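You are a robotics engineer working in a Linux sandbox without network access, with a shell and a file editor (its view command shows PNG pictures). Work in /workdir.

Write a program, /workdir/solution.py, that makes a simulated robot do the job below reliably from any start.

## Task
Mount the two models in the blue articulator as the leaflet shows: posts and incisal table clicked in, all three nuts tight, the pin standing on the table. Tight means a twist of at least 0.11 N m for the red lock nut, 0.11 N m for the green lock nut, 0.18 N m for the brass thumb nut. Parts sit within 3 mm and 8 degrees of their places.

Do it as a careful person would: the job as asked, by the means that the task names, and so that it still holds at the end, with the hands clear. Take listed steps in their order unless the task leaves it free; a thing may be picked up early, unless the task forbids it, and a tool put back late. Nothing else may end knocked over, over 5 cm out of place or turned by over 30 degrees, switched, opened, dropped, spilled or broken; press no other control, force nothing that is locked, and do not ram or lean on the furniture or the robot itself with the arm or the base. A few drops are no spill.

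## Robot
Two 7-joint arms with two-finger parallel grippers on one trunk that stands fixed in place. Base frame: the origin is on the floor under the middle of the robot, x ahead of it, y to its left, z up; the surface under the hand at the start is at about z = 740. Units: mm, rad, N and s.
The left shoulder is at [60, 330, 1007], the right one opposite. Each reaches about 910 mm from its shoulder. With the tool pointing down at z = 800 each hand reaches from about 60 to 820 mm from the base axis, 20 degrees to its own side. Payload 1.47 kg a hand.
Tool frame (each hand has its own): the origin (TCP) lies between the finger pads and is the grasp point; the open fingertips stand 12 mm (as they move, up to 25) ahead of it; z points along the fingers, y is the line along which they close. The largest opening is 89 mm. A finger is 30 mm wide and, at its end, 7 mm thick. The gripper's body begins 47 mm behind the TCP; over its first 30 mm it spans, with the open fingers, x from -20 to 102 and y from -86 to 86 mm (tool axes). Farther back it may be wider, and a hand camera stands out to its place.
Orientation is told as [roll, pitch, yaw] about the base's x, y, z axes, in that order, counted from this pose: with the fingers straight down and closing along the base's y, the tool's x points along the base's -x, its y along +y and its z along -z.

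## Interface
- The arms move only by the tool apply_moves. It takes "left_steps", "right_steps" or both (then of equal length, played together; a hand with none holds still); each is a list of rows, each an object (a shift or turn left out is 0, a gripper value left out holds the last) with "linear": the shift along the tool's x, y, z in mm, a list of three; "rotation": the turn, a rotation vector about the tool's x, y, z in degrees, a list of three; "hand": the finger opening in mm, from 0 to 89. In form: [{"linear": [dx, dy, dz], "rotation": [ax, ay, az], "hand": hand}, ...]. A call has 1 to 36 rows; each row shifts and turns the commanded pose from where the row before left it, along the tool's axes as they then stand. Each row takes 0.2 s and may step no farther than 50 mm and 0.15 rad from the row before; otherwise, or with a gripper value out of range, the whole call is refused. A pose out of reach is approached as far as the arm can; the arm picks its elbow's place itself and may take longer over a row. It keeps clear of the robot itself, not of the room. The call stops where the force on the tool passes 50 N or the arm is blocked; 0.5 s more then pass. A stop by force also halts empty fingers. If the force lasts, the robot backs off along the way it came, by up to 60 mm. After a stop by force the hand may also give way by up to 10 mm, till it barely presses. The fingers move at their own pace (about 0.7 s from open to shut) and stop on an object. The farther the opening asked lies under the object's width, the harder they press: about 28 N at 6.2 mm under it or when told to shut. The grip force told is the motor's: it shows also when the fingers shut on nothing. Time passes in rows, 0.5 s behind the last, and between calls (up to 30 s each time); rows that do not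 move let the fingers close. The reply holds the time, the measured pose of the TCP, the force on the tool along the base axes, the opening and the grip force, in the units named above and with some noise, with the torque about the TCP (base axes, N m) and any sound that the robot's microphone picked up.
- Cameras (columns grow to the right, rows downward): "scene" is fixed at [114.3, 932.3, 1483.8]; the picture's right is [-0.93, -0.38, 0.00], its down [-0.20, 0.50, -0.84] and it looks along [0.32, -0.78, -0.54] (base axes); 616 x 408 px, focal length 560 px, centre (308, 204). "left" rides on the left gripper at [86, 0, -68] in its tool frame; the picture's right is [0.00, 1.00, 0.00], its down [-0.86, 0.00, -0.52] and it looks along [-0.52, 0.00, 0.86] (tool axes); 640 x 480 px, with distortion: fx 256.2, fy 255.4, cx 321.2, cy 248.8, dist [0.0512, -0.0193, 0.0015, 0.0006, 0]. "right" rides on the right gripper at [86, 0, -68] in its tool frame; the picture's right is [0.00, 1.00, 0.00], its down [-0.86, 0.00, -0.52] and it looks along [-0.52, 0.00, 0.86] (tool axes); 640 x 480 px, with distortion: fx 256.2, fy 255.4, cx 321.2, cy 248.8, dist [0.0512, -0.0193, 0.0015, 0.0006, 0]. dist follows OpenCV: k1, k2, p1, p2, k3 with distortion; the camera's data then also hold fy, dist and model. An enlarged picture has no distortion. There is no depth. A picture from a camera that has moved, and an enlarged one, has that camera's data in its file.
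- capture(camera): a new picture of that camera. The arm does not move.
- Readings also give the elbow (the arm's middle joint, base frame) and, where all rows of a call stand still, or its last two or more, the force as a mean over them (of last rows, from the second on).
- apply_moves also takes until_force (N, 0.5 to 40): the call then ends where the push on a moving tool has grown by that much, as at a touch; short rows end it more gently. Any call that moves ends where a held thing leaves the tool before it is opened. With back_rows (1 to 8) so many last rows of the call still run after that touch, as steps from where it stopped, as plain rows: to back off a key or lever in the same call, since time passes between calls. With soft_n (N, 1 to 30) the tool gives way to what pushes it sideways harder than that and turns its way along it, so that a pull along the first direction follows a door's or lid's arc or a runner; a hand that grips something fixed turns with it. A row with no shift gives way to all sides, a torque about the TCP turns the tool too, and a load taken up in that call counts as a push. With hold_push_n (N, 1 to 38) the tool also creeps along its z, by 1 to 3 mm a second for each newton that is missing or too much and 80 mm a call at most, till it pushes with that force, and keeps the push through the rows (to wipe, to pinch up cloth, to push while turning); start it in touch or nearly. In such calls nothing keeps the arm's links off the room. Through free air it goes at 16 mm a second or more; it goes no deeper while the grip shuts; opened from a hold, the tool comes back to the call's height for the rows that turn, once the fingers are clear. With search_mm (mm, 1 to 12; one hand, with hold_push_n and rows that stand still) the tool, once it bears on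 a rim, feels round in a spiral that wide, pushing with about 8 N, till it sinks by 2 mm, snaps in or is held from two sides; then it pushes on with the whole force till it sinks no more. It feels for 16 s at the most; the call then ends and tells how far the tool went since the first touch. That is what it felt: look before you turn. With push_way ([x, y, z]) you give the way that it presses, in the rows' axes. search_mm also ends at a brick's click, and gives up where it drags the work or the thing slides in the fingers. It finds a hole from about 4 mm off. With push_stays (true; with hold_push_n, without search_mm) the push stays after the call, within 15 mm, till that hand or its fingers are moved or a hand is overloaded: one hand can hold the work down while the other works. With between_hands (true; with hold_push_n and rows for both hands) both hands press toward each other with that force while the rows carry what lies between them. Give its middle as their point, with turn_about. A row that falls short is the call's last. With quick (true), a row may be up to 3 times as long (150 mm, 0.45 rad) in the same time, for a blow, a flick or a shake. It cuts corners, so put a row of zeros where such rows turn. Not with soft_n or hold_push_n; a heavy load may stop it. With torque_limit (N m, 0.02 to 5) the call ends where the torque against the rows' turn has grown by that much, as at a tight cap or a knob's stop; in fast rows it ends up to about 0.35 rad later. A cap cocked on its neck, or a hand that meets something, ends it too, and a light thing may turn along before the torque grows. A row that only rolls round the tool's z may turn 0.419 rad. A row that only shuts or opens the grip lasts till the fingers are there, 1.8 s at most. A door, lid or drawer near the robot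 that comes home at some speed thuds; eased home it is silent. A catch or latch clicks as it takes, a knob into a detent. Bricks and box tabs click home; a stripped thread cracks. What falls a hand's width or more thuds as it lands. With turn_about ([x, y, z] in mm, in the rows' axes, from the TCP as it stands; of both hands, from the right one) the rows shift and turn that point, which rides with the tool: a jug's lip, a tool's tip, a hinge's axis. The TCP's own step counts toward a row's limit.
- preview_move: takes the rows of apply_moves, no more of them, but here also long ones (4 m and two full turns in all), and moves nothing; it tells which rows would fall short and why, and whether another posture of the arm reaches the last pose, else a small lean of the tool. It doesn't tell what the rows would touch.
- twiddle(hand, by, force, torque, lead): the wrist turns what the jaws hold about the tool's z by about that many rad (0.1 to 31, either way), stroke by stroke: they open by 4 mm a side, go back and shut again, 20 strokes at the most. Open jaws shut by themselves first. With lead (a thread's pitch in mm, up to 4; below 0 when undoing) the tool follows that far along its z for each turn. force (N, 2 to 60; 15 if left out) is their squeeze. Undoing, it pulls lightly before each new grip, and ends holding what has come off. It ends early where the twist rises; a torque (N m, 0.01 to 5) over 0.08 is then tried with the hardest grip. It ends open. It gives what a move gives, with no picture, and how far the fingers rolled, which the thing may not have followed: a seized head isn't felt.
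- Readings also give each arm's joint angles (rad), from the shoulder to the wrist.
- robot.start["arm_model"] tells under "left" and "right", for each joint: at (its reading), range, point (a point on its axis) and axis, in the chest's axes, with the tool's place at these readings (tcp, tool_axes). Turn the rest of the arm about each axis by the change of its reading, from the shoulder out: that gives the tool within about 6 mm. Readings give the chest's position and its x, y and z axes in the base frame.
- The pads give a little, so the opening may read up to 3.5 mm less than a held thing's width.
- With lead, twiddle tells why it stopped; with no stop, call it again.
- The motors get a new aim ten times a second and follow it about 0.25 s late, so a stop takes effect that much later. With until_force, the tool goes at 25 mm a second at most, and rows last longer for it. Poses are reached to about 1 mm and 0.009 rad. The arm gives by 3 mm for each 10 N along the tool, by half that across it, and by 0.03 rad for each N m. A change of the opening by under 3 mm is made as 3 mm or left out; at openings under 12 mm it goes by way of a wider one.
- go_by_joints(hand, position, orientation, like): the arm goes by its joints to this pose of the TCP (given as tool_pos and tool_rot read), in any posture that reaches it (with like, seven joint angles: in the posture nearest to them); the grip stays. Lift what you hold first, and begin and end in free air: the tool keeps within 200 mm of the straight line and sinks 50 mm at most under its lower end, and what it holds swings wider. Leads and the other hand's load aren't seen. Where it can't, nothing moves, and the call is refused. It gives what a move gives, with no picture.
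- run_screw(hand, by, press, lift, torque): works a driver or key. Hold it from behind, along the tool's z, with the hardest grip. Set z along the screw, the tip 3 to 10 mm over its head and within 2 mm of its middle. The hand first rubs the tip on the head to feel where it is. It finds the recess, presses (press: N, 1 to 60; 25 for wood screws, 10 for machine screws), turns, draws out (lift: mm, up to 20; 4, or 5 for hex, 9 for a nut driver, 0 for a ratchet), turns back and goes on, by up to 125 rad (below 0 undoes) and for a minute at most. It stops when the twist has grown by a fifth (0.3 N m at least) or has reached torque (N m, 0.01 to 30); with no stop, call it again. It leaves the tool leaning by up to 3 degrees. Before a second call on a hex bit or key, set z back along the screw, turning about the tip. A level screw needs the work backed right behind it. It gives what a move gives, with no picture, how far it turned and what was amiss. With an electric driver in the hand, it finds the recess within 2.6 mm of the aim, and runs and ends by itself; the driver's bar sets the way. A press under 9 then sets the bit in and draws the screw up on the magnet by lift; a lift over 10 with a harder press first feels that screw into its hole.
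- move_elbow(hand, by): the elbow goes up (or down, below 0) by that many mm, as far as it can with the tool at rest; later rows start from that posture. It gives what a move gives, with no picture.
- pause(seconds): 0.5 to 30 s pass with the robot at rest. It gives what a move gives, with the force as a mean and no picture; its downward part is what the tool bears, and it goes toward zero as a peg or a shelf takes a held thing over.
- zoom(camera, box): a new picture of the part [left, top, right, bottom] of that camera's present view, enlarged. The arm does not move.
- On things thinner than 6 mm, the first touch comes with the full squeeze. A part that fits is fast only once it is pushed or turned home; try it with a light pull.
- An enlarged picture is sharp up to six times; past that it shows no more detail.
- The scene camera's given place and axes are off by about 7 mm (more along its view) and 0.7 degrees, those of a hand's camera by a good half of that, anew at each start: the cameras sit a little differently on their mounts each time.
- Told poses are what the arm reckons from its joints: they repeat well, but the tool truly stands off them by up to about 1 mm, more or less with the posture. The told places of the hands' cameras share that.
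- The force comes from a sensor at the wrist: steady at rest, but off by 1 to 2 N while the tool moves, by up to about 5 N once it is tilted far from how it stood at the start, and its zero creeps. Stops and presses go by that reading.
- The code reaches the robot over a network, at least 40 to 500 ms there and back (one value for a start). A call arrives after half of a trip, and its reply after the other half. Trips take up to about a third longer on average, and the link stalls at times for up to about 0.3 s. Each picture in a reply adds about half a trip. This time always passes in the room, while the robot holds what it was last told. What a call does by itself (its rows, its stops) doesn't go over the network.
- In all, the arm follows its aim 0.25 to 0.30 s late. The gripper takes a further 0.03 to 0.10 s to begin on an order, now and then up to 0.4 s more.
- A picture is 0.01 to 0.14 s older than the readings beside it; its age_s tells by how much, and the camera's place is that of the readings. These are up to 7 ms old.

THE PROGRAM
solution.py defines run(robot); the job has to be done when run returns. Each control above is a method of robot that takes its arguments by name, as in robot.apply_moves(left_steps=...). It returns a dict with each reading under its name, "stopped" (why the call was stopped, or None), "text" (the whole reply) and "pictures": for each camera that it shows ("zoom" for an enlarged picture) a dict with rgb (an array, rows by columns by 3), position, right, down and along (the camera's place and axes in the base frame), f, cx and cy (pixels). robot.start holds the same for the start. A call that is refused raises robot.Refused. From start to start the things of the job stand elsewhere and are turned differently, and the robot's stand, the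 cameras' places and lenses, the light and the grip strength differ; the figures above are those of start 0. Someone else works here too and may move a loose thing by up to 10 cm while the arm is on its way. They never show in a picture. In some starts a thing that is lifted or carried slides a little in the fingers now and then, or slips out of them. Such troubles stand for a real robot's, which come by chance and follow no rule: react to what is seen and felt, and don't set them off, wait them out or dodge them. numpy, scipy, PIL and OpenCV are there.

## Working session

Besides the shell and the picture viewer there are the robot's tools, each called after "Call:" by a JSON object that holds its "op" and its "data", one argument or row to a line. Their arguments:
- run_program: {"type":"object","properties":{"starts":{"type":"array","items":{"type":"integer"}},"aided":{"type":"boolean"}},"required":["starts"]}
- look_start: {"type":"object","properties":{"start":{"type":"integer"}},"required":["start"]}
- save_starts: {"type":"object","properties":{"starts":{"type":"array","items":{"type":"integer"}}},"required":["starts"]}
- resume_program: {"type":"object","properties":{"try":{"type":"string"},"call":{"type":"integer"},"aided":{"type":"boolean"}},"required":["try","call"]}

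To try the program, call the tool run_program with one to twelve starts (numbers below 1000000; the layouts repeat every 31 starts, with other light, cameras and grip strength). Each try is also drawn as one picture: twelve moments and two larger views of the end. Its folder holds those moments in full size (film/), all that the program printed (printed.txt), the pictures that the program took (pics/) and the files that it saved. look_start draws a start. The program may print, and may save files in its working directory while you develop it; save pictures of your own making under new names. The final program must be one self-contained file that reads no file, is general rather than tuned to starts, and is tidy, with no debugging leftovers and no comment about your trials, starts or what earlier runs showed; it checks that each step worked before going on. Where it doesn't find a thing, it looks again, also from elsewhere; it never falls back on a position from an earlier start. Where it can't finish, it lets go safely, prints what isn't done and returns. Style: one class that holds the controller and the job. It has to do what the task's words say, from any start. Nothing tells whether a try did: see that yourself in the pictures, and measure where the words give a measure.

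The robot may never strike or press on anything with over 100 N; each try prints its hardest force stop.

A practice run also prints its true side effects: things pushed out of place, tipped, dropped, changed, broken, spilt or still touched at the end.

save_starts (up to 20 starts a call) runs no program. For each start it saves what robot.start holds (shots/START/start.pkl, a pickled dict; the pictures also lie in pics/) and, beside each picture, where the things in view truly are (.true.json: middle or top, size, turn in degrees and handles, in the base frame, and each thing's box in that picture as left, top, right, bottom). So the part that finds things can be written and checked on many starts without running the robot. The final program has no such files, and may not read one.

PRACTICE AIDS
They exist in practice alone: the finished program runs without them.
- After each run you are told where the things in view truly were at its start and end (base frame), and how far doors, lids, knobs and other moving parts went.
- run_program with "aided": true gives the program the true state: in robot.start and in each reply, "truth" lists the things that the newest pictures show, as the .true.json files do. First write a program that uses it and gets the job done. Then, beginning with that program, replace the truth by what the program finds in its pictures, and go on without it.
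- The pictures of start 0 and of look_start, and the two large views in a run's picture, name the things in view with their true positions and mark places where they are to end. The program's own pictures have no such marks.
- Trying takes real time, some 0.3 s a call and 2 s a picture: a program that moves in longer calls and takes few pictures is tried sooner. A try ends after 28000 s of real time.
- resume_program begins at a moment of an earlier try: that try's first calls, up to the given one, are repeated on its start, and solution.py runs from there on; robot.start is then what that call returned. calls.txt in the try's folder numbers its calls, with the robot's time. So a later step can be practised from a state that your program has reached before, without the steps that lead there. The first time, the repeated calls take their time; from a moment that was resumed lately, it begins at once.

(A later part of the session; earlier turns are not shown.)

```bash
cd /workdir && cat src/b_parts.py src/d_dev.py src/e_run.py
```

```text
# ---------------------------------------------------------------- the parts
# Each part's origin lies under its axis or key, y points to the articulator's back, z up.

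def frame_model():
    solids = [solid(mirrored([(17.2, -78.7), (35.4, -21.9), (60.8, 35.1), (60.8, 65.75)], [5.9] * 4), 0, 12, show='ts'),
              solid(box(11.9, 11.9, 0, -62), 12, 18, box(9.8, 9.8, 0, -62))]
    for side in (-1, 1):
        solids += [solid(box(22.8, 22.8, 46 * side, 50, 2.9), 12, 20.9),
                   solid(box(14.7, 14.7, 46 * side, 50), 4, 20.9, cut=True, show='t'),
                   solid(circle(2.75, 19 * side, 0, 16), 12, 15, show='sb'),
                   solid(circle(2.75, 19 * side, 0, 16), 15, 17.1, circle(1.45, 19 * side, 0, 16), show='t')]
    return model(*solids)


def key(z):
    return solid(box(23.8, 9.8), z, z + 4.4, box(20.9, 6.9), weight=1.5)


def cast_outline():
    half = [(13.7, -24.7), (24.5, -13.3), (30.8, 2.3), (30.8, 25.7)]
    return rounded([(0, -28.0)] + half + [(-x, y) for x, y in half[::-1]], [6, 6, 6, 6, 2, 2, 6, 6, 6])


def teeth(z0, z1, show):
    row = [(2.6, -20.5, 4.2, 5.3, 5), (7.4, -18.9, 4.6, 5.1, 25), (12.1, -15.3, 5.5, 6.0, 45),
           (16.4, -11.1, 5.8, 6.7, 55), (19.3, -5.4, 5.6, 7.1, 68), (21.9, 2.7, 8.7, 9.1, 78),
           (23.4, 11.8, 7.6, 8.9, 85)]
    return [solid(box(w, d, radius=0.42 * min(w, d)), z0, z1, show=show, weight=0.3,
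                  at=flat(side * x, y, 0, side * turn * DEG)) for x, y, w, d, turn in row for side in (-1, 1)]


def arch_band(half_width):
    half = np.array([(8.4, -18.6), (15.45, -12.3), (20.65, -2), (23.2, 10), (24, 20.15)])
    line = np.r_[half[::-1] * [-1, 1], [(0, -20.6)], half]
    s = np.r_[0, np.cumsum(np.linalg.norm(np.diff(line, axis=0), axis=1))]
    curve, t = CubicSpline(s, line), np.linspace(0, s[-1], 45)
    out = half_width * unit(curve(t, 1))[:, ::-1] * [1, -1]
    return np.r_[curve(t) + out, (curve(t) - out)[::-1]]


def arm_model():
    outline = mirrored([(11.5, -72), (16.9, -19.4), (16.9, 18.65), (33.9, 42.85), (33.9, 54.9)], [4, 0, 0, 4, 4])
    axles = [solid(circle(4, corners=24), 33.9, 55.8, show='ts', at=pose((0, 49.8, 4), (0, side * np.pi / 2, 0)),
                   weight=0.5) for side in (-1, 1)]
    return model(solid(outline, 0, 8, show='ts'), solid(box(13, 13), 0, 8, cut=True, show='t'),
                 solid(circle(8, 0, -62, 28), 8, 16.2), solid(circle(4.9, 0, -62, 20), 0, 16.2, cut=True, show='t'),
                 *axles)


def stud(radius, z0, z1, y=0.0):
    return [solid(circle(radius, 0, y, 20), z0, z1 - 1.7, show='bs'),
            solid(circle(radius, 0, y, 20), z1 - 1.7, z1, circle(radius - 1, 0, y, 20), show='t')]


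def post_model():
    return model(solid(box(13.7, 13.7), 0, 62.2, show='bs'), solid(box(13.8, 25.7, 0, 3.1), 62.2, 72.5, show='bs'),
                 solid(box(13.8, 5.2, 0, -7.15), 72.5, 81.8, box(13.8, 4, 0, -7.1)),
                 solid(box(13.8, 11.4, 0, 10.25), 72.5, 81.8, box(13.8, 10, 0, 10.2)), *stud(2.5, 81.8, 94, 10.2))


def nut_model(radius, bore):
    return model(solid(circle(radius), 0, 3, show='bs'), solid(circle(radius - 1.5), 3, 5, show=''),
                 solid(circle(radius - 0.1), 5, 14, show='s'), solid(circle(radius - 0.65), 13, 14.2, show='t'),
                 solid(circle(bore, corners=20), 0, 14.2, cut=True, show='t', weight=2),
                 solid(circle(bore + 0.4, corners=20), 0, 0.5, cut=True, show='b', weight=2))


def holds(turns, width, floor, depth, x=0.0, y=0.0, gape=None):
    """Ways to grip a part: across this width at x, y, with the pads covering it from floor to floor + depth.

    Opened to gape, the fingers pass over the part.
    """
    return [SimpleNamespace(turn=turn * DEG, width=width, floor=floor, depth=depth, middle=(x, y, floor + depth / 2),
                            gape=gape or width + 8) for turn in turns]


def part(shape, fold, colour, seat=None, grips=(), spare=(), entry=9, snug=None, tilt=16, rest=0.0):
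    """A part looks the same at fold turns (0: any), and belongs at seat in the frame.

    It is set in with one of its grips, the hand leaning by tilt degrees at most; spare grips serve to move it about.
    On its way in it may touch from the height entry on, and has little play from snug on.
    Until it is fastened it stands rest above its seat. Of a tall part only the head has its colour.
    """
    tall = bool(shape.high[2] > 60)
    return SimpleNamespace(model=shape, fold=fold, colour=colour, seat=seat, grips=list(grips), spare=list(spare),
                           entry=entry, snug=snug or entry, tilt=tilt, rest=rest, tall=tall,
                           head=shape.cloud[(shape.cloud[:, 2] > 62 * tall) & (shape.cloud[:, 2] < 86)].mean(0))


def make_parts():
    anyhow, across, along = range(0, 360, 15), (90, 270), (0, 180)
    post, lock_nut = post_model(), nut_model(12.4, 2.86)
    black = model(solid(circle(26), 0, 7.9), key(7.9),
                  *(solid(circle(3.4, x, 0, 20), 0, 7.9, cut=True, show='t', weight=1.5) for x in (-19, 19)))
    white = model(solid(circle(26), 0, 8), solid(box(12, 12), 8, 14.5, box(10, 10), weight=1.5), *stud(3, 14.5, 30.1))
    record = model(solid(arch_band(8), 0, 8.2), solid(arch_band(4.75), 5.7, 8.2, arch_band(6.25), cut=True, show='tb',
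                                                      weight=0.4))
    pin = model(solid(circle(1, corners=20), 0, 5, circle(3, corners=20), show='s'),
                solid(circle(3, corners=20), 5, 72.4, show='s'), solid(circle(6.9, corners=28), 72.4, 85.7, weight=2.5))
    sockets = [h for x in (-46, 46) for h in holds(across + along, 22.8, 13.5, 7.4, x, 50)]
    posts = [h for x in (-46, 46) for h in holds(across, 13.8, 40, 20, x, 50)]
    stem = holds(across, 13.8, 47, 30, y=1)
    shaft = [h for z in (0, 28) for h in holds(across, 13.7, z, 28) + holds(along, 13.7, z, 28, gape=40)]
    shaft += holds(along, 25.7, 62, 16, y=3.1)
    corners = holds((40, 220), 63, 1.3, 7, -7.5, -1.5) + holds((140, 320), 63, 1.3, 7, 7.5, -1.5)
    return {
        'frame': part(frame_model(), 1, 'blue', grips=posts, spare=sockets),
        'rack': part(model(solid(box(140, 44, radius=4), 0, 24.1, show='ts')), 2, 'white'),
        'black plate': part(black, 2, 'black', flat(z=12), holds(anyhow, 52, 1.5, 6.5)),
        'incisal table': part(model(solid(box(27.8, 27.8, radius=3.8), 0, 14.9)), 4, 'black', flat(0, -62, 12),
                              holds(across + along, 27.8, 2.5, 12), entry=10, rest=1),
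        'lower model': part(model(solid(cast_outline(), 0, 11.1), *teeth(11.1, 21.7, 't')), 1, 'yellow', flat(z=20.5),
                            holds(across, 61.6, 1.5, 9.5, y=11), holds(along, 53, 1.5, 9.5, y=-0.9)),
        'bite record': part(record, 1, 'purple', flat(z=40.3), holds(across, 63.5, 1.3, 7, y=11), corners),
        'upper model': part(model(solid(cast_outline(), 12.5, 23.2), key(23.2), *teeth(0, 12.5, '')), 1, 'mint',
                            flat(z=45.7), holds(across, 61.6, 12, 11, y=11), holds(along, 53, 12, 11, y=-0.9)),
        'white plate': part(white, 4, 'white', flat(z=69.1), holds(anyhow, 52, 1.5, 6.5), tilt=0),
        'green post': part(post, 1, 'green', flat(46, 50, 4), stem, shaft, entry=24, tilt=40, rest=1.8),
        'red post': part(post, 1, 'red', flat(-46, 50, 4), stem, shaft, entry=24, tilt=40, rest=1.8),
        'upper arm': part(arm_model(), 1, 'blue', flat(z=76.5), holds(across, 33.8, 1.3, 6.7, y=3),
                          holds((0, 30, 150, 180, 210, 330), 16, 9.3, 6.9, y=-62), entry=27, snug=11, rest=0.4),
        'green nut': part(lock_nut, 0, 'green', flat(46, 60.2, 85.8), holds(anyhow, 24.8, 4, 10), entry=18, tilt=0, rest=4.7),
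        'red nut': part(lock_nut, 0, 'red', flat(-46, 60.2, 85.8), holds(anyhow, 24.8, 4, 10), entry=18, tilt=0, rest=4.7),
        'brass nut': part(nut_model(13.9, 3.37), 0, 'yellow', flat(z=84.5), holds(anyhow, 27.8, 4, 10), entry=20, tilt=0,
                          rest=6.3),
        'pin': part(pin, 0, 'black', flat(0, -62, 27), holds(anyhow, 13.8, 71.5, 14),
                    [h for z in (8, 34) for h in holds(anyhow, 6, z, 24, gape=22)], entry=72, tilt=40, rest=0.4),
    }


ORDER = ('black plate', 'incisal table', 'lower model', 'bite record', 'upper model', 'white plate', 'green post',
         'red post', 'upper arm', 'green nut', 'red nut', 'brass nut', 'pin')
STACK = ('black plate', 'lower model', 'bite record', 'upper model', 'white plate', 'upper arm')
RACKED = {'green post': flat(-52, 0, 6.4), 'red post': flat(0, 0, 6.4), 'pin': flat(48, 0, 6.4)}
BASES = {'upper arm': 'white plate', 'green nut': 'green post', 'red nut': 'red post', 'brass nut': 'white plate',
         'pin': 'upper arm'}
CLICKS = {'incisal table': 14.9, 'green post': 81.8, 'red post': 81.8}  # the height of the face to press on
THREADS = {'green nut': (0.8, 0.2), 'red nut': (0.8, 0.2), 'brass nut': (1.0, 0.27)}  # pitch, and twist in N m


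# ---------------------------------------------------------------- the hands

SIDE = {'left': 1, 'right': -1}
DOWN = np.diag([-1.0, 1, -1, 1])
MOUNT = np.array([[0, -0.8563, -0.5165, 86], [1, 0, 0, 0], [0, -0.5165, 0.8563, -68], [0, 0, 0, 1.0]])


def tool_pose(position, yaw, tilt=0.0):
    """Fingers down, then tilted toward the camera's side; at yaw 0 that side faces the robot."""
    return flat(*position, yaw) @ pose(turn=(0, tilt, 0)) @ DOWN


def fingertip(opening):
    """How far the fingertips stand ahead of the TCP; they swing on 55 mm links."""
    return np.sqrt(55 ** 2 - (opening / 2 - 9) ** 2) - 30


def hand_boxes(opening):
    """Fingers, knuckles, body, camera and wrist, as low and high corners for the tool's half with y > 0."""
    tip, y = fingertip(opening), opening / 2
    return np.array([[(-15, y, tip - 19), (15, y + 7, tip)],
                     [(-16, y, tip - 42), (16, y + 13, tip - 19)],
                     [(-18, y, tip - 55), (18, y + 25, tip - 42)],
                     [(-20, 0, -110), (20, y + 42, tip - 55)],
                     [(55, 0, -125), (110, 25, -47)],
                     [(-48, 0, -300), (48, 55, -77)]])


@cache
def finger_model(opening):
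    return model(*(solid(box(high[0] - low[0], high[1] - low[1] + 1, 0, side * (low[1] + high[1]) / 2),
                         low[2], high[2] + 0.5) for low, high in hand_boxes(opening)[:3] for side in (-1, 1)))


def hand_clearance(T, opening, cloud):
    local = apply(inv(T), cloud[(np.abs(cloud[:, :2] - apply(T, (0, 0, -135))[:2]) < 190).all(1)])
    local[:, 1] = np.abs(local[:, 1])
    low, high = hand_boxes(opening).transpose(1, 0, 2)[:, :, None]
    outside = np.maximum(np.maximum(low - local, local - high), 0)
    return np.sqrt((outside ** 2).sum(2).min(initial=1e4))


def heights(T, opening):
    """How far the fingers' rounded ends, and the rest of the hand, stand over the table."""
    low, high = hand_boxes(opening).transpose(1, 0, 2)
    low[:, 1] = -high[:, 1]
    lowest = np.minimum(low * T[2, :3], high * T[2, :3]).sum(1) + T[2, 3] - TABLE
    return lowest[0] + 3 * (abs(T[2, 0]) + abs(T[2, 2]) - 1), lowest[1:].min()


def grasp(hold, tilt):
    """The tool's pose in a part's frame; on a low part the fingers' lowest corner is at the hold's floor."""
    aside = min(10.0, 30 * tilt) if hold.depth < 13 else 0.0
    anchor = (-aside, 0, fingertip(hold.width) - hold.depth / 2)
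    T = tool_pose(hold.middle, hold.turn, tilt) @ pose(-np.array(anchor))
    lowest = apply(T, [(x, 0, fingertip(hold.width) - 3) for x in (-12, 12)])[:, 2].min() - 3
    return raised(T, hold.floor - lowest) if hold.depth < 13 else T


def grasps(grips, tilt):
    return [(hold, grasp(hold, lean * DEG)) for lean in range(0, tilt + 1, 4) for hold in grips]


def pinches(hold, source):
    """Grasps from all sides for a part that lies at source, with the fingers just clear of the table.

    A narrow part may also be taken a little askew.
    """
    tip, found = fingertip(hold.width), []
    for tilt, skew in product(range(-180, 180, 6), (0, -9, 9) if hold.width < 26 else (0,)):
        T = source @ tool_pose(hold.middle, hold.turn, tilt * DEG) @ pose(turn=(skew * DEG, 0, 0))
        if lean_of(T @ DOWN) < 75 * DEG:
            T = T @ pose((np.clip(20 * T[2, 0], -7, 7), 0, 9 - tip))
            T = raised(T, max(0.0, 1 - heights(T, hold.width + 11)[0]))
            x, _, z = apply(inv(T) @ source, hold.middle)
            found += [(hold, inv(source) @ T)] * int(abs(x) < 13 and z < tip - 1.5)
    return found


def squared(hold, G):
    """The grasp G, once the fingers have turned the part square to their pads."""
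    return about(G, hold.middle, np.cross(G[:3, 1], flat(yaw=hold.turn)[:3, 1]))


def landings(p, hold, spots):
    """Poses in which a held part touches the table at the spots, upright or tipped about the closing line."""
    axis, found, stands = flat(yaw=hold.turn)[:3, 1], [], p.fold or not p.tall
    for angle in [0] * bool(stands) + [way * a for a in ((60, 75, 90) if p.tall else range(8, 181, 8)) for way in (-1, 1)]:
        T = pose(turn=axis * angle * DEG) @ pose(-p.model.middle)
        found += [spot @ raised(T, -apply(T, p.model.corners)[:, 2].min()) for spot in spots]
    return found


def drawback(p, T):
    """What speaks against letting go of a part in this pose: a squat one drops onto its base unless it leans far."""
    lean = lean_of(T) / DEG
    if p.tall:
        return 0.0 if lean < 5 else 250 + abs(lean - 90)
    return 0.8 * lean + 100 * np.clip((lean - 58) / 15, 0, 2)


# ================================================================ DEV HARNESS
import pickle, os, time, traceback, warnings
warnings.filterwarnings('ignore','Gimbal')
from PIL import Image
np.set_printoptions(suppress=True, precision=2, linewidth=170)
TRUE={'articulator frame':('frame',(0,-6.5,10.5)),'post rack':('rack',(0,0,12)),'black mounting plate':('black plate',(0,0,6)),'incisal table':('incisal table',(0,0,7.5)),
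 'yellow lower model':('lower model',(0,-1,11.5)),'purple bite record':('bite record',(0,-3.8,4)),'green upper model':('upper model',(0,-1,14)),'white mounting plate':('white plate',(0,0,15)),
 'green post':('green post',(0,3.1,47)),'red post':('red post',(0,3.1,47)),'upper arm':('upper arm',(0,-8.5,8)),'green lock nut':('green nut',(0,0,7)),'red lock nut':('red nut',(0,0,7)),'brass thumb nut':('brass nut',(0,0,7)),'incisal pin':('pin',(0,0,43))}
def true_poses(things):
    return {TRUE[t['name']][0]:flat(*t['centre'],t['yaw']*DEG)@pose(-np.array(TRUE[t['name']][1])) for t in things or [] if t['name'] in TRUE}
def ps(T): return f"{T[:3,3].round(1)} rpy{(Rotation.from_matrix(T[:3,:3]).as_euler('xyz')/DEG).round(1)}"
def log(*a):
    with open('log.txt','a') as f: print(*a,file=f)
class Spy:
    def __init__(s,robot): s.r=robot; s.start=robot.start; s.Refused=robot.Refused; s.n=0; s.truth={}; s.fresh={}; s.loud=False; s.h='right'; s.t=0; s.take(robot.start)
    def take(s,r):
        if r.get('truth'): s.fresh={t['name']:t for t in r['truth']}; s.truth.update(s.fresh)
    def __getattr__(s,k):
        def call(**kw):
            try: r=getattr(s.r,k)(**kw)
            except s.Refused as e: log('REFUSED',k,e); s.n+=1; raise
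            s.n+=1; s.take(r); s.t=r.get('time_s',s.t)
            if k not in('zoom','capture'):
                extra=[l for l in r['text'].split('\n') if not l.startswith(('left_','right_','chest','time_s','left joints','right joints','truth')) and 'an f, cx' not in l and l!='taken' and not l.startswith('stops so far')]
                h=s.h=kw.get('hand') or ('left' if 'left_steps' in kw else 'right' if 'right_steps' in kw else s.h)
                line=' '.join(map(str,(f"   #{s.n} t={r.get('time_s')} {h[0]} {k.replace('apply_moves','')}",*[f'{a}={b}' for a,b in kw.items() if 'steps' not in a and a not in('push_way','like','position','orientation','hand')],r.get(h+'_tool_pos'),'F',r.get(h+'_contact_force'),'w',r.get(h+'_grip_width'),'|',' / '.join(extra).replace('the commanded pose now lies on the row','@').split('@')[0].replace('the force on the tool changed by as much as was asked','TOUCH')[:330])))
                with open('all.txt','a') as f: print(line,'M',r.get(h+'_ft_torque'),np.round(r[h+'_joint angles'],1),file=f)
                if extra or s.loud or k=='move_elbow': log(line,*([np.round(r[h+'_joint angles'],1)] if k=='move_elbow' else []))
            return r
        return call
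def draw(shot,m,T,name):
    im=np.clip(255*(shot.image/np.percentile(shot.image,99))**.75,0,255).astype(np.uint8)
    for u in project(shot,apply(T,m.points[visible(shot,m,T)]))[0]: cv2.circle(im,tuple(np.round(np.clip(u,-1e4,1e4)*16).astype(int).tolist()),12,(255,255,0),-1,cv2.LINE_AA,4)
    os.makedirs('ov',exist_ok=True); Image.fromarray(im).save(f'ov/{name}.jpg',quality=88)
class Dev(Articulator):
    def __init__(s,robot,state=None):
        spy=Spy(robot)
        if state:
            d=pickle.load(open(state,'rb')); spy.start={**d['start'],**robot.start,'pictures':d['start']['pictures']}; spy.n=d['n']; spy.truth={**d['truth'],**spy.truth}
        Articulator.__init__(s,spy); s.events=[]
        if state:
            for k,v in d['attrs'].items(): setattr(s,k,v)
            s.racked-=set(s.mounted); s.events=[]
    def save(s,tag):
        attrs={k:v for k,v in s.__dict__.items() if k not in('robot','parts','last_shot')}
        attrs['reading']={k:v for k,v in s.reading.items() if k not in('pictures',)}
        os.makedirs('st',exist_ok=True)
        pickle.dump(dict(attrs=attrs,n=s.robot.n,truth=s.robot.truth,start=s.robot.start),open(f'st/{s.robot.n}.pkl','wb')); log(f'==== {tag}: call {s.robot.n} t={s.reading["time_s"]}')
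    def event(s,text): s.events.append(f'#{s.robot.n} {text}'); log('!!',text)
    def shoot(s,*a,**k):
        s.last_shot=shot=Articulator.shoot(s,*a,**k); shot.n=s.robot.n
        os.makedirs('shots',exist_ok=True)
        pickle.dump(dict(shot={k:v for k,v in shot.__dict__.items() if k not in('image','others')},name=(list(a[3:])+[k.get('name')])[0],where=dict(s.where),held=s.held and dict(s.held.__dict__),opening=s.opening(shot.hand),truth=dict(s.robot.truth)),open(f'shots/{shot.n}.pkl','wb'))
        return shot
    def err(s,name,T):
        t=[t for n,t in s.robot.fresh.items() if n in TRUE and TRUE[n][0]==name]
        if not t: return ''
        t=t[0]; f=s.parts[name].fold
        return f" err{(apply(T,TRUE[t['name']][1])-t['centre']).round(1)}"+(f" {wrap(yaw_of(T)-t['yaw']*DEG,2*np.pi/f)/DEG:.0f}" if f else '')+(f" tilt {t['tilt']}" if t.get('tilt') else '')
    def measure(s,hand,name,guess,*a,**k):
        T,score,shot=r=Articulator.measure(s,hand,name,guess,*a,**k)
        draw(shot,s.parts[name].model,T,f'{shot.n:04d}_{name.replace(" ","_")}')
        log(f'  #{shot.n} measure {name} {score:.2f} {ps(T)} d={(inv(guess)@T)[:3,3].round(1)}{s.err(name,T)}'); return r
    def measure_held(s,hand,*a,**k):
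        old=s.held.pose; r=Articulator.measure_held(s,hand,*a,**k); shot=s.last_shot; n=s.held.name
        draw(shot,s.parts[n].model,shot.tool@s.held.pose,f'{shot.n:04d}_held_{n.replace(" ","_")}')
        d,a=gap(old,s.held.pose)
        if d>4 or a>5*DEG or r<0.4: s.event(f'held {n} {r:.2f} {d:.0f}mm {a/DEG:.0f}deg')
        log(f'  #{shot.n} held {n} {r:.2f} change {ps(inv(old)@s.held.pose)} w={s.opening(hand)}{s.err(n,shot.tool@s.held.pose)}'); return r
    def offset(s,seat):
        r=Articulator.offset(s,seat); t=f'  offset {ps(inv(seat)@s.tool(s.held.hand)@s.held.pose)} F{s.force(s.held.hand)} bias {s.bias}'
        if t!=getattr(s,'_t',''): log(t)
        s._t=t; return r
    def install(s,name):
        s.save(name); return Articulator.install(s,name)
    def pick(s,pl):
        log(f'PICK {pl.name} {pl.hand} lean {lean_of(pl.grasp@DOWN)/DEG:.0f} hand lean {lean_of(s.where[pl.name]@pl.grasp@DOWN)/DEG:.0f} turn {pl.hold.turn/DEG:.0f} cost {pl.cost:.0f}'); r=Articulator.pick(s,pl)
        if not r: s.event('pick failed '+pl.name)
        return r
    def push(s,hand,force,**k):
        if 'search_mm' in k: s.event('search '+str(s.held and s.held.name))
        s.robot.loud=True; r=Articulator.push(s,hand,force,**k); s.robot.loud=False; return r
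    def survey(s,names,everywhere=False):
        if not everywhere: s.event(f'survey {names}')
        return Articulator.survey(s,names,everywhere)
    def calibrate(s,hand):
        r=Articulator.calibrate(s,hand); log('CAL',hand,r,ps(inv(MOUNT)@s.mount[hand]))
        if not r: s.event('calibration failed '+hand)
        return r
    def fly(s,hand,goal,*a,**k):
        r=Articulator.fly(s,hand,goal,*a,**k)
        if not r: s.event(f'fly short {gap(s.tool(hand),goal)[0]:.0f} mm')
        return r
    def set_aside(s,name,*a): s.event('aside '+name); return Articulator.set_aside(s,name,*a)
    def put_back(s,*a): s.event('put back '+s.held.name); return Articulator.put_back(s,*a)
    def plan_shift(s): r=Articulator.plan_shift(s); s.event(f'shift {(r[0]-s.where["frame"])[:2,3].round()} {r[2]}'); return r
    def set_in(s,pl):
        r=Articulator.set_in(s,pl)
        if not r: s.event('set_in failed '+pl.name)
        return r
    def approach(s,hand,goal,height):
        s._miss=[]; s._goal=goal; r=Articulator.approach(s,hand,goal,height); log('  approach',' '.join(s._miss)); s._goal=None; return r
    def touch(s,hand,goal,*a):
        r=Articulator.touch(s,hand,goal,*a); log('  touch',(s.tool(hand)-goal)[:3,3].round(1),f'{gap(s.tool(hand),goal)[1]/DEG:.1f}'); return r
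    def line(s,hand,*a,**k):
        r=Articulator.line(s,hand,*a,**k)
        if getattr(s,'_goal',None) is not None: s._miss.append('%.1f,%.1f'%tuple((s.tool(hand)-s._goal)[:2,3]))
        return r
    def sits(s,name):
        r=Articulator.sits(s,name)
        if not r: s.event('does not sit '+name)
        return r
    def hunt(s,name,place):
        s.save('hunt '+name); t=time.time(); r=Articulator.hunt(s,name,place); T=s.where[name]
        s.event(f'hunt {name} {r} lean {lean_of(T)/DEG:.0f}'); log(f'  hunted {ps(T)} {s.err(name,T)} real {time.time()-t:.0f}'); return r
    def review(s): s.event('review'); return Articulator.review(s)
    def put_down(s,T): log('  PUT DOWN',ps(T),f'lean {lean_of(T)/DEG:.0f} hand lean {lean_of(T@inv(s.held.pose)@DOWN)/DEG:.0f}'); return Articulator.put_down(s,T)
    def feel_top(s,name,top):
        h,G=r=Articulator.feel_top(s,name,top); log('  top felt',name,ps(inv(G)@s.tool(h))); return r
    def go(s,job=None):
        t=time.time()
        try: (job or s.run)()
        except Exception: print(traceback.format_exc()[-900:])
        print(f't={s.robot.t} real={time.time()-t:.0f} calls={s.robot.n};','; '.join(s.events)[:700])
_fit=fit_any_way
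def fit_any_way(shots,m,*a):
    T,score=r=_fit(shots,m,*a); log(f'  #{shots[0].n} any way {len(shots)} shots {score:.2f} {ps(T)} from {a[-1].round()}')
    for sh in shots: draw(sh,m,T,f'{sh.n:04d}_any')
    return r


def run(robot):
    Articulator(robot).run()
```

```bash
cd /workdir && sed -n 1,440p src/c_job.py
```

```text
GOOD, FAIR = 0.38, 0.3  # shares of a model's edges that a sure and a likely fit meet


class Articulator:
    """The controller of both arms, and the job."""

    def __init__(self, robot):
        self.robot = robot
        self.reading = dict(robot.start)
        self.parts = make_parts()
        self.aim = {hand: self.tool(hand) for hand in SIDE}
        self.mount = {hand: MOUNT for hand in SIDE}
        self.shoulder = {hand: np.add(robot.start['chest position'], robot.start['arm_model'][hand]['point'][0])
                         for hand in SIDE}
        self.lens = {hand: robot.start['pictures'][hand] for hand in SIDE}
        self.parked = set()
        self.where = {}
        self.held = None
        self.mounted = []
        self.racked = set(RACKED)
        self.leeway = {name: 2.3 if name in STACK else 3.5 for name in ORDER}
        self.strangers = np.zeros((0, 3))
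        self.misses = []
        self.shaken = False
        self.snapped = False
        self.bias = 0.0

    # ------------------------------------------------------------ moving

    def note(self, reply):
        self.reading.update(reply)
        self.snapped |= 'snap' in str(reply.get('heard'))
        return reply

    def tool(self, hand):
        T = np.eye(4)
        T[:3, :3] = Rotation.from_euler('xyz', self.reading[hand + '_tool_rot']).as_matrix()
        T[:3, 3] = self.reading[hand + '_tool_pos']
        return T @ DOWN

    def opening(self, hand):
        return self.reading[hand + '_grip_width']

    def force(self, hand):
        return np.array(self.reading[hand + '_contact_force'], float)

    def holding(self, hand):
        return self.held is not None and self.held.hand == hand

    def play(self, hand, poses, grip=None, rest=0, **options):
        """Takes the tool through the poses, one a row. Returns why it was stopped, if it was."""
        poses = list(poses) + [poses[-1] if len(poses) else self.aim[hand]] * rest
        for first in range(0, len(poses), 36):
            rows = []
            for T in poses[first:first + 36]:
                step = inv(self.aim[hand]) @ T
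                rows.append({'linear': step[:3, 3].tolist(), 'rotation': (turn_of(step) / DEG).tolist()})
                self.aim[hand] = T
            if grip is not None:
                rows[0]['hand'] = float(np.clip(grip, 0, 89))
            stopped = self.note(self.robot.apply_moves(**{hand + '_steps': rows}, **options))['stopped']
            distance, angle = gap(self.aim[hand], self.tool(hand))
            if stopped or distance > 2 or angle > 0.015 or 'hold_push_n' in options:
                self.aim[hand] = self.tool(hand)
            if stopped or (distance > 6 or angle > 0.06) and 'hold_push_n' not in options:
                return stopped or 'fell short'
        return None

    def line(self, hand, goal, step=40.0, **options):
        return self.play(hand, between(self.aim[hand], goal, step), **options)

    def approach(self, hand, goal, height):
        """Sinks to about a height over the goal, taking out the lag that friction leaves in the joints."""
        self.line(hand, self.within_reach(hand, raised(goal, max(height + 4, self.aim[hand][2, 3] - goal[2, 3]))), 15)
        for level in height + np.array([4, 2, 1, 0, -0.5, -1, -1.5]):
            stopped = self.line(hand, raised(goal, level), 4, rest=2, until_force=7)
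            if stopped:
                return stopped
            miss, self.bias = inv(raised(goal, level)) @ self.tool(hand), self.force(hand)[2]
            if level < height + 3 and np.hypot(*(self.tool(hand) - goal)[:2, 3]) < 0.35:
                break
            self.aim[hand] = raised(goal, level) @ pose(0.6 * miss[:3, 3], 0.6 * turn_of(miss))
        return None

    def grip(self, hand, opening):
        self.play(hand, [], grip=opening, rest=3)

    def slack(self, hand, T):
        """How much farther the arm could stretch at this pose."""
        flange = T[:3, 3] - 247 * T[:3, 2] - self.shoulder[hand]
        along = flange @ T[:3, 2]
        return 631 - np.hypot(along, np.linalg.norm(flange - along * T[:3, 2]) - 76)

    def within_reach(self, hand, T):
        inward = unit((self.shoulder[hand] - T[:3, 3]) * [1, 1, 0])
        for _ in range(4):
            T = pose(inward * max(0.0, -self.slack(hand, T))) @ T
        return T

    def bearing(self, hand, point):
        return np.arctan2(point[1] - self.shoulder[hand][1], point[0] - self.shoulder[hand][0])

    def wrist(self, hand, T):
        """The wrist's turn, from its stop with the camera toward the shoulder."""
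        return wrap(SIDE[hand] * (yaw_of(T) - self.bearing(hand, T[:3, 3])) - 155 * DEG) + 155 * DEG

    def obstacles(self, *without):
        clouds = [apply(T, self.parts[name].model.cloud) for name, T in self.where.items() if name not in without]
        return np.concatenate(clouds + [self.strangers])

    def distance(self, points, *without):
        """How near the points come to anything, as seen from above."""
        return cKDTree(self.obstacles(*without)[:, :2]).query(points[:, :2])[0].min()

    def route(self, hand, goal, rise, retreat):
        """Up, across and down, with the wrist turning the way round that its joint allows."""
        start = self.aim[hand]
        turned = self.reading[hand + '_joint angles'][6] + np.pi - 15 * DEG
        first = turned + wrap(self.wrist(hand, start) - turned)
        yaws = [self.bearing(hand, T[:3, 3]) + SIDE[hand] * w for T, w in ((start, first), (goal, self.wrist(hand, goal)))]
        leans = [flat(yaw=-yaw) @ T for yaw, T in zip(yaws, (start, goal))]
        corners = [start]
        for t in np.linspace(0, 1, 2 + int(max(abs(yaws[1] - yaws[0]) / 0.25, gap(start, goal)[0] / 78))):
            T = flat(yaw=yaws[0] + t * (yaws[1] - yaws[0])) @ leans[0] @ pose(turn=t * turn_of(inv(leans[0]) @ leans[1]))
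            T[:3, 3] = start[:3, 3] + t * (goal[:3, 3] - start[:3, 3])
            T[0, 3] -= retreat * min(1.0, 4 * t, 4 - 4 * t)
            if rise:
                T[2, 3] = max(start[2, 3], goal[2, 3]) + rise
            corners.append(self.within_reach(hand, T))
        corners.append(goal)
        return [T for A, B in zip(corners, corners[1:]) if np.dot(gap(A, B), [1, 100]) > 0.01 for T in between(A, B)]

    def fly(self, hand, goal, grip=None):
        """Goes to a pose in free air, by the lowest route that keeps clear of everything."""
        cloud, opening = self.obstacles(), max(self.opening(hand), grip or 0)
        load = self.holding(hand) and (cKDTree(cloud), apply(self.held.pose, self.parts[self.held.name].model.cloud[::3]))

        def clearance(T):
            free = min(hand_clearance(T, opening, cloud), *heights(T, opening))
            if load:
                points = apply(T, load[1])
                free = min(free, load[0].query(points, distance_upper_bound=40)[0].min(), points[:, 2].min() - TABLE)
            return free

        wanted = min(18.0, clearance(self.aim[hand]) - 1, clearance(goal) - 1)
        best, path = -1.0, []
        for rise, retreat in ((0, 0), (1, 0), (30, 0), (60, 0), (95, 0), (60, 70), (130, 0), (110, 80), (170, 130)):
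            poses = self.route(hand, goal, rise, retreat)
            free = min(map(clearance, poses), default=wanted)
            if free > best:
                best, path = free, poses
            if free >= wanted:
                break
        stopped = self.play(hand, path, grip=grip, rest=2)
        if not stopped and gap(self.tool(hand), goal)[0] > 1.5:
            stopped = self.line(hand, goal, rest=2)
        return not stopped and np.dot(gap(self.tool(hand), goal), [1, 100]) < 8

    def travel(self, hand, goal, grip=None):
        """Takes a hand to a pose over the work, with the other one out of its way. Tells if it got there."""
        self.park('left' if hand == 'right' else 'right')
        for _ in range(2):
            if self.twisted(hand):
                self.note(self.robot.move_elbow(hand=hand, by=150))
                self.aim[hand] = self.tool(hand)
            if self.twisted(hand, 1.9 if self.holding(hand) else 1.0):
                self.park(hand)
            self.parked.discard(hand)
            arrived = self.fly(hand, goal, grip)
            if not self.twisted(hand, 1.9):
                break
        return arrived

    def twisted(self, hand, limit=1.0):
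        return np.abs(np.take(self.reading[hand + '_joint angles'], [2, 4])).max() > limit

    def park(self, hand):
        """Takes a hand aside and, if its arm has wound itself up, back to a plain posture."""
        rest = tool_pose(self.shoulder[hand] + (400, 200 * SIDE[hand], -20), 120 * DEG * SIDE[hand])
        if hand in self.parked:
            return
        if self.tool(hand)[2, 3] < rest[2, 3] + 40:
            self.fly(hand, rest)
        if self.twisted(hand) or gap(self.tool(hand), rest)[0] > 10:
            try:
                self.note(self.robot.go_by_joints(hand=hand, position=rest[:3, 3].tolist(), orientation=[0, 0, yaw_of(rest)],
                                                  like=[-0.45, -0.1, 0, 2.1, 0, 1.15, -1.5]))
                self.aim[hand] = self.tool(hand)
            except self.robot.Refused:
                self.fly(hand, rest)
        self.parked.add(hand)

    # ------------------------------------------------------------ looking

    def pixels(self, hand, T, points):
        """Where points would lie in the hand camera's whole picture with the tool at T."""
        lens, d = self.lens[hand], apply(inv(T @ self.mount[hand]), points)
        xy = d[:, :2] / np.maximum(d[:, 2:], 1.0)
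        r2 = np.minimum((xy ** 2).sum(1, keepdims=True), 2.5)
        return xy * (1 + lens['dist'][0] * r2 + lens['dist'][1] * r2 ** 2) * lens['f'] + [lens['cx'], lens['cy']]

    def shoot(self, hand, points, margin=0.0, name=None):
        """An enlarged picture of the points and a margin round them, with what could hide the named part in it."""
        T, size = self.tool(hand), np.array(self.lens[hand]['rgb'].shape[1::-1])
        pixels = self.pixels(hand, T, np.concatenate([points + d for d in np.r_[np.eye(3)[:2], -np.eye(3)[:2]] * margin]))
        low, high = pixels.min(0) - 3, pixels.max(0) + 3
        half = size * np.clip(((high - low) / size).max(), 1 / 6, 1) / 2
        middle = np.clip((low + high) / 2, half, size - half)
        area = np.round(np.r_[middle - half, middle + half]).astype(int).tolist()
        picture = self.robot.zoom(camera=hand, box=area)['pictures']['zoom']
        axes = np.stack([picture['right'], picture['down'], picture['along']], 1)
        T[:3, :3] = Rotation.from_matrix(axes @ MOUNT[:3, :3].T).as_matrix()
        carried = {self.held.name: T @ self.held.pose} if self.holding(hand) else {}
        others = [(self.parts[other].model, at) for other, at in {**self.where, **carried}.items()
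                  if other != name and np.linalg.norm(at[:2, 3] - points[:, :2].mean(0)) < 200]
        return SimpleNamespace(hand=hand, tool=T, camera=T @ self.mount[hand], f=picture['f'], cx=picture['cx'],
                               cy=picture['cy'], image=cv2.GaussianBlur(picture['rgb'].astype(np.float32), (0, 0), 1.0),
                               others=[(finger_model(round(self.opening(hand))), T)] + others)

    def wide_view(self, hand):
        view = self.shoot(hand, apply(self.tool(hand), [(0, 0, 200)]), 900)
        view.tones = tones(view)
        return view

    def measure(self, hand, name, guess, span=4.0, swing=6 * DEG, doubt=(0.6, 0.004)):
        """Fits a part within span and swing of a guess; doubt is that in its height and lean."""
        p = self.parts[name]
        shot = self.shoot(hand, apply(guess, p.model.corners), span + 2, name)
        step = max(1.0, span / 9)
        turn = 1.6 * step / np.linalg.norm((p.model.high - p.model.low)[:2] / 2.4)
        count = int(min(swing, np.pi / p.fold) / turn + 0.5) if p.fold else 0
        poses = [about(guess, guess[:3, 3], (0, 0, k * turn)) for k in range(-count, count + 1)]
        spread = (3, 3, doubt[0], doubt[1], doubt[1], 0.1 if p.fold else 1e-4)
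        fits = [refine([shot], p.model, T, spread, 1.5 * step)
                for T in search([shot], p.model, poses, lattice(np.eye(3)[:2], span, step), step)]
        return max(fits, key=lambda fit: fit[1], default=(guess, 0.0)) + (shot,)

    def fit_held(self, shot, guess, span, swing, keep):
        """The best fit of the held part, slid by span and swung by swing degrees at most between the pads."""
        p, step = self.parts[self.held.name], max(1.0, span / 14)
        pads = apply(shot.tool, (0, 0, fingertip(self.opening(shot.hand)) - self.held.hold.depth / 2))
        poses = [about(guess, pads, shot.tool[:3, 1] * a * DEG) for a in range(-swing, swing + 1, 3)]
        spread = (1, 1, 0.6, 0.03, 0.03, 0.04 if p.fold else 1e-4)
        starts = [guess] + search([shot], p.model, poses, lattice(shot.tool[:3, [0, 2]].T, span, step), step, keep)
        fits = [refine([shot], p.model, T, spread, 2.0) for T in starts]
        return max(fits, key=lambda fit: fit[1] + 0.03 * (fit is fits[0]))

    def measure_held(self, hand):
        """Finds how the part sits between the fingers, looking again if it has moved far. Returns the score."""
        name = self.held.name
        for _ in range(3):
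            shot = self.shoot(hand, apply(self.tool(hand) @ self.held.pose, self.parts[name].model.corners), 7, name)
            guess = shot.tool @ self.held.pose
            near = self.fit_held(shot, guess, 6, 12, 2)
            far = self.fit_held(shot, self.fit_held(shot, guess, 21, 27, 6)[0], 5, 12, 3)
            T, score = far if far[1] > near[1] + 0.05 else near
            self.held.pose = inv(shot.tool) @ T
            if np.dot(gap(guess, T), [1, 30]) < 4:
                break
        return score

    def go_round(self, hand, points, distance):
        """Stops the hand at up to five poses round the points, from which its camera sees them ahead of the fingers."""
        middle, cloud = (points.min(0) + points.max(0)) / 2, self.obstacles()
        sight = apply(self.mount[hand], (0, -0.17 * distance, 0.985 * distance))
        for turn, tilts in ((25, (-15, -25)), (85, (10, -5, -20)), (150, (0, 20, 35, 50)), (225, (20, 35, 5, 50)),
                            (295, (-10, 5, -25))):
            for tilt in tilts:
                T = tool_pose(middle, self.bearing(hand, middle) + SIDE[hand] * turn * DEG, tilt * DEG)
                T = self.within_reach(hand, T @ pose(-sight))
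                pixels = self.pixels(hand, T, points)
                seen = (pixels > 10).all() and (pixels < (630, 340)).all()
                if seen and 10 * DEG < self.wrist(hand, T) < 320 * DEG and hand_clearance(T, 89, cloud) > 25:
                    if self.travel(hand, T, 89):
                        yield T
                    break

    def calibrate(self, hand):
        """Finds how the camera sits on the hand, from views of the frame all round."""
        frame, shots = self.parts['frame'].model, []
        for _ in self.go_round(hand, apply(self.where['frame'], frame.corners), 240):
            guess = shots[-1].seen if shots else self.where['frame']
            T, _, shot = self.measure(hand, 'frame', guess, 18, 6 * DEG, (5, 0.015))
            shot.seen, score = refine([shot], frame, T, (3, 3, 5, 0.02, 0.02, 0.02))
            shot.edges = find_edges(shot, frame, shot.seen, 0.8)
            shots += [shot] * int(score > 0.4)
        if len(shots) < 3:
            return False
        start, mount = flat(*shots[0].seen[:2, 3], TABLE, yaw_of(shots[0].seen)), self.mount[hand]

        def errors(x):
            return np.concatenate([edge_errors(s.edges, start @ flat(*x[6:10]),
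                                               pose(x[10 + 3 * k:13 + 3 * k]) @ s.tool @ mount @ pose(x[:3], x[3:6]))
                                   for k, s in enumerate(shots)])

        spread = np.r_[4, 4, 5, 0.008, 0.008, 0.008, 20, 20, 0.2, 0.1, np.full(3 * len(shots), 0.25)]
        x = np.zeros(len(spread))
        for tolerance in (15, 5, 1.5, 0.5, 0.3):
            x, score = solve(errors, [s.edges for s in shots], x, spread, tolerance)
        if score > 0.4:
            self.mount[hand], self.where['frame'] = mount @ pose(x[:3], x[3:6]), start @ flat(*x[6:10])
        return score > 0.4

    # ------------------------------------------------------------ finding

    def survey(self, names, everywhere=False):
        """Looks over the table for these parts, first where the first one was. Returns the views, and what is missing."""
        before, quality, views = dict(self.where), dict.fromkeys(names, 0.0), []
        stations = [('left', 420, 150), ('left', 680, 150), ('right', 420, -290), ('right', 680, -290)]
        if not everywhere and names[0] in before:
            stations.sort(key=lambda s: np.linalg.norm(before[names[0]][:2, 3] - s[1:] - (60, 0)))
        further = [('right', 540, -70), ('left', 540, 330), ('right', 540, -460), ('left', 330, -60)]
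        for hand, x, y in stations + further:
            if min(quality.values()) > 0.2 and (len(views) >= len(stations) or not everywhere):
                break
            T = tool_pose((0, 0, 0), np.pi, 27 * DEG)
            T = self.within_reach(hand, pose((x, y, TABLE + 380) - apply(T, self.mount[hand][:3, 3])) @ T)
            if not self.travel(hand, T, None if self.holding(hand) else 89):
                continue
            view = self.wide_view(hand)
            views.append(view)
            for name in names:
                p = self.parts[name]
                for likeness, guess in spots(view, p.model, p.colour, p.fold):
                    if name == 'rack':
                        likeness, guess = self.face_rack(view, likeness, guess, before)
                    known = quality[name] > 0.3 and gap(guess, self.where[name])[0] < 25
                    taken = not everywhere and name in ORDER and self.distance(guess[None, :3, 3], name) < 8
                    if likeness > max(0.35, quality[name]) and not known and not taken:
                        swing = 12 * DEG if np.ptp(p.model.corners) > 100 else np.pi
                        T, score, _ = self.measure(hand, name, guess, 16, swing, (3, 0.01))
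                        if score > (FAIR if everywhere else GOOD) and likeness * score > quality[name]:
                            quality[name] = likeness * score
                            self.settle(name, upright(T))
        return views, [name for name in names if not quality[name]]

    def face_rack(self, view, likeness, guess, before):
        """Tells the rack from other white bars, and which way round it stands, by its last place or its posts."""
        posts, turns = ('green post', 'red post'), [guess, guess @ flat(yaw=np.pi)]
        if 'rack' in before:
            T = min(turns, key=lambda T: gap(T, before['rack'])[1])
            return 1.5 * likeness * (gap(T, before['rack'])[0] < 130), T
        shares = []
        for T in turns:
            pixels = [project(view, apply(T @ RACKED[name], [[(x, y, 65) for x in (-12, -6, 0, 6, 12) for y in (-12, 0, 12)]]))[0]
                      for name in posts]
            shares.append(np.mean([min(1.0, 5 * sample(painted(view, self.parts[name].colour).astype(np.float32), at).mean())
                                   for name, at in zip(posts, pixels)]))
        return 1.8 * likeness * max(shares), turns[np.argmax(shares)]

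    def settle(self, name, T):
        """Notes where a part stands, and with it what it carries."""
        if name == 'frame':
            self.where.update({rider: T @ inv(self.where[name]) @ self.where[rider] for rider in self.mounted})
        if name == 'rack':
            self.where.update({rider: T @ RACKED[rider] for rider in self.racked})
        self.where[name] = T

    def map_table(self, names):
        """Finds these parts, and takes everything else on the table as something to keep clear of."""
        views, missing = self.survey(names, everywhere=True)
        if missing:
            raise RuntimeError('cannot find the ' + ' or the '.join(missing))
        self.strangers = relief(views, [(self.parts[name].model, self.where[name]) for name in names])

    def hunt(self, name, place):
        """Looks round a place for a part, whichever way up it may lie. Tells if it is found."""
        p, place = self.parts[name], np.r_[place[:2], TABLE]
        hand = max(SIDE, key=lambda hand: self.slack(hand, tool_pose(place, 0)))
        alike = [(self.parts[other].model, T) for other, T in self.where.items()
                 if other != name and self.parts[other].colour == p.colour]
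        views = [self.wide_view(hand) for _ in self.go_round(hand, place + lattice(np.eye(3)[:2], 40, 40), 280)]
        found = lumps(views, p.colour, alike, self.obstacles(name)) if len(views) > 1 else []
        found = [(np.linalg.norm(point - place) - 25 * np.log(size), point) for point, size in found
                 if cKDTree(self.strangers[:, :2]).query(point[:2])[0] > 6]
        for _, point in sorted(found, key=lambda f: f[0])[:3]:
            reach = np.linalg.norm(p.model.corners - p.head, axis=1).max() + 6
            ring = point + np.c_[circle(reach, corners=8), np.zeros(8)]
            shots = [self.shoot(hand, ring, 0, name) for _ in self.go_round(hand, point + 0.6 * (ring - point), 220)]
            shots.sort(key=lambda shot: unit(point - shot.camera[:3, 3])[2])
            T, score = fit_any_way(shots, p.model, p.fold, p.head, point) if len(shots) > 1 else (None, 0.0)
            if score > GOOD + 0.03:
                self.racked.discard(name)
                self.where[name] = upright(T) if standing(T) else T
                return True
        return False

    def find(self, name, fallen=False):
        """Looks for a part that has been moved, on its own or with the rack, or that has fallen."""
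        last = apply(self.where[name], self.parts[name].model.middle)
        if name in self.racked:
            self.survey(['rack'])
            if np.linalg.norm(apply(self.where[name], self.parts[name].model.middle) - last) > 6:
                return
        places = sorted(product((450, 690), (-280, 0, 280)), key=lambda place: np.linalg.norm(last[:2] - place))
        ways = [partial(self.hunt, name, place) for place in [last] + places + [last] if name in ORDER]
        if name not in RACKED:
            ways.insert(int(fallen), lambda: not self.survey([name])[1])
            ways.append(lambda: not self.survey([name])[1])
        if not any(way() for way in ways):
            raise RuntimeError(f'cannot find the {name}')

    def locate(self, hand, name):
        """Measures a part from where the hand is. Tells if it was there; if not, it is looked for."""
        guess = self.where[name]
        for span, swing in ((5, 6 * DEG), (16, 25 * DEG))[:2 - tumbled(guess)]:
            T, score, _ = self.measure(hand, name, guess, span, swing, (0.6, 0.004) if standing(guess) else (0.8, 0.03))
            if score > (FAIR if tumbled(guess) else GOOD):
                self.settle(name, upright(T) if standing(guess) else guess if tumbled(guess) and gap(T, guess)[0] < 2 else T)
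                return True
        self.find(name, tumbled(guess))
        return False

    # ------------------------------------------------------------ choosing a grasp

    def awkwardness(self, hand, T, opening, lift, cloud):
        """What speaks against gripping or letting go at this pose, coming from above; inf if it can't be done."""
        lean, (tips, body) = lean_of(T @ DOWN) / DEG, heights(T, opening)
        if lean > 80 or tips < 0.3 or body < 3:
            return np.inf
        slack, wrist = min(self.slack(hand, T), self.slack(hand, raised(T, lift))), abs(self.wrist(hand, T) / DEG - 166)
        if slack < 0 or wrist > 156 - max(0.0, lean - 25):
            return np.inf
        cloud = cloud[cloud[:, 2] > TABLE + min(tips, body) - 2]
        free = min(body + 10, *(hand_clearance(raised(T, h), opening, cloud) for h in (0, 8, 20, lift)))
        if free < 1.5:
            return np.inf
        return lean / 2 + 60 / free + 30 / (slack + 8) + 0.15 * max(0.0, wrist - 125)

    def best_target(self, name, hand, hold, G, targets, cloud, limit=np.inf):
        """The cost and pose of the best target for a part in the grasp G, if one comes under the limit."""
        p, best = self.parts[name], (limit, None)
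        for target in targets:
            cost = drawback(p, target)
            if cost < best[0]:
                cost += self.awkwardness(hand, target @ G, hold.gape - 1, max(40, p.entry + 8), cloud)
                best = (cost, target) if cost < best[0] else best
        return best

    def plan(self, name, source, targets, ways, limit=np.inf):
```

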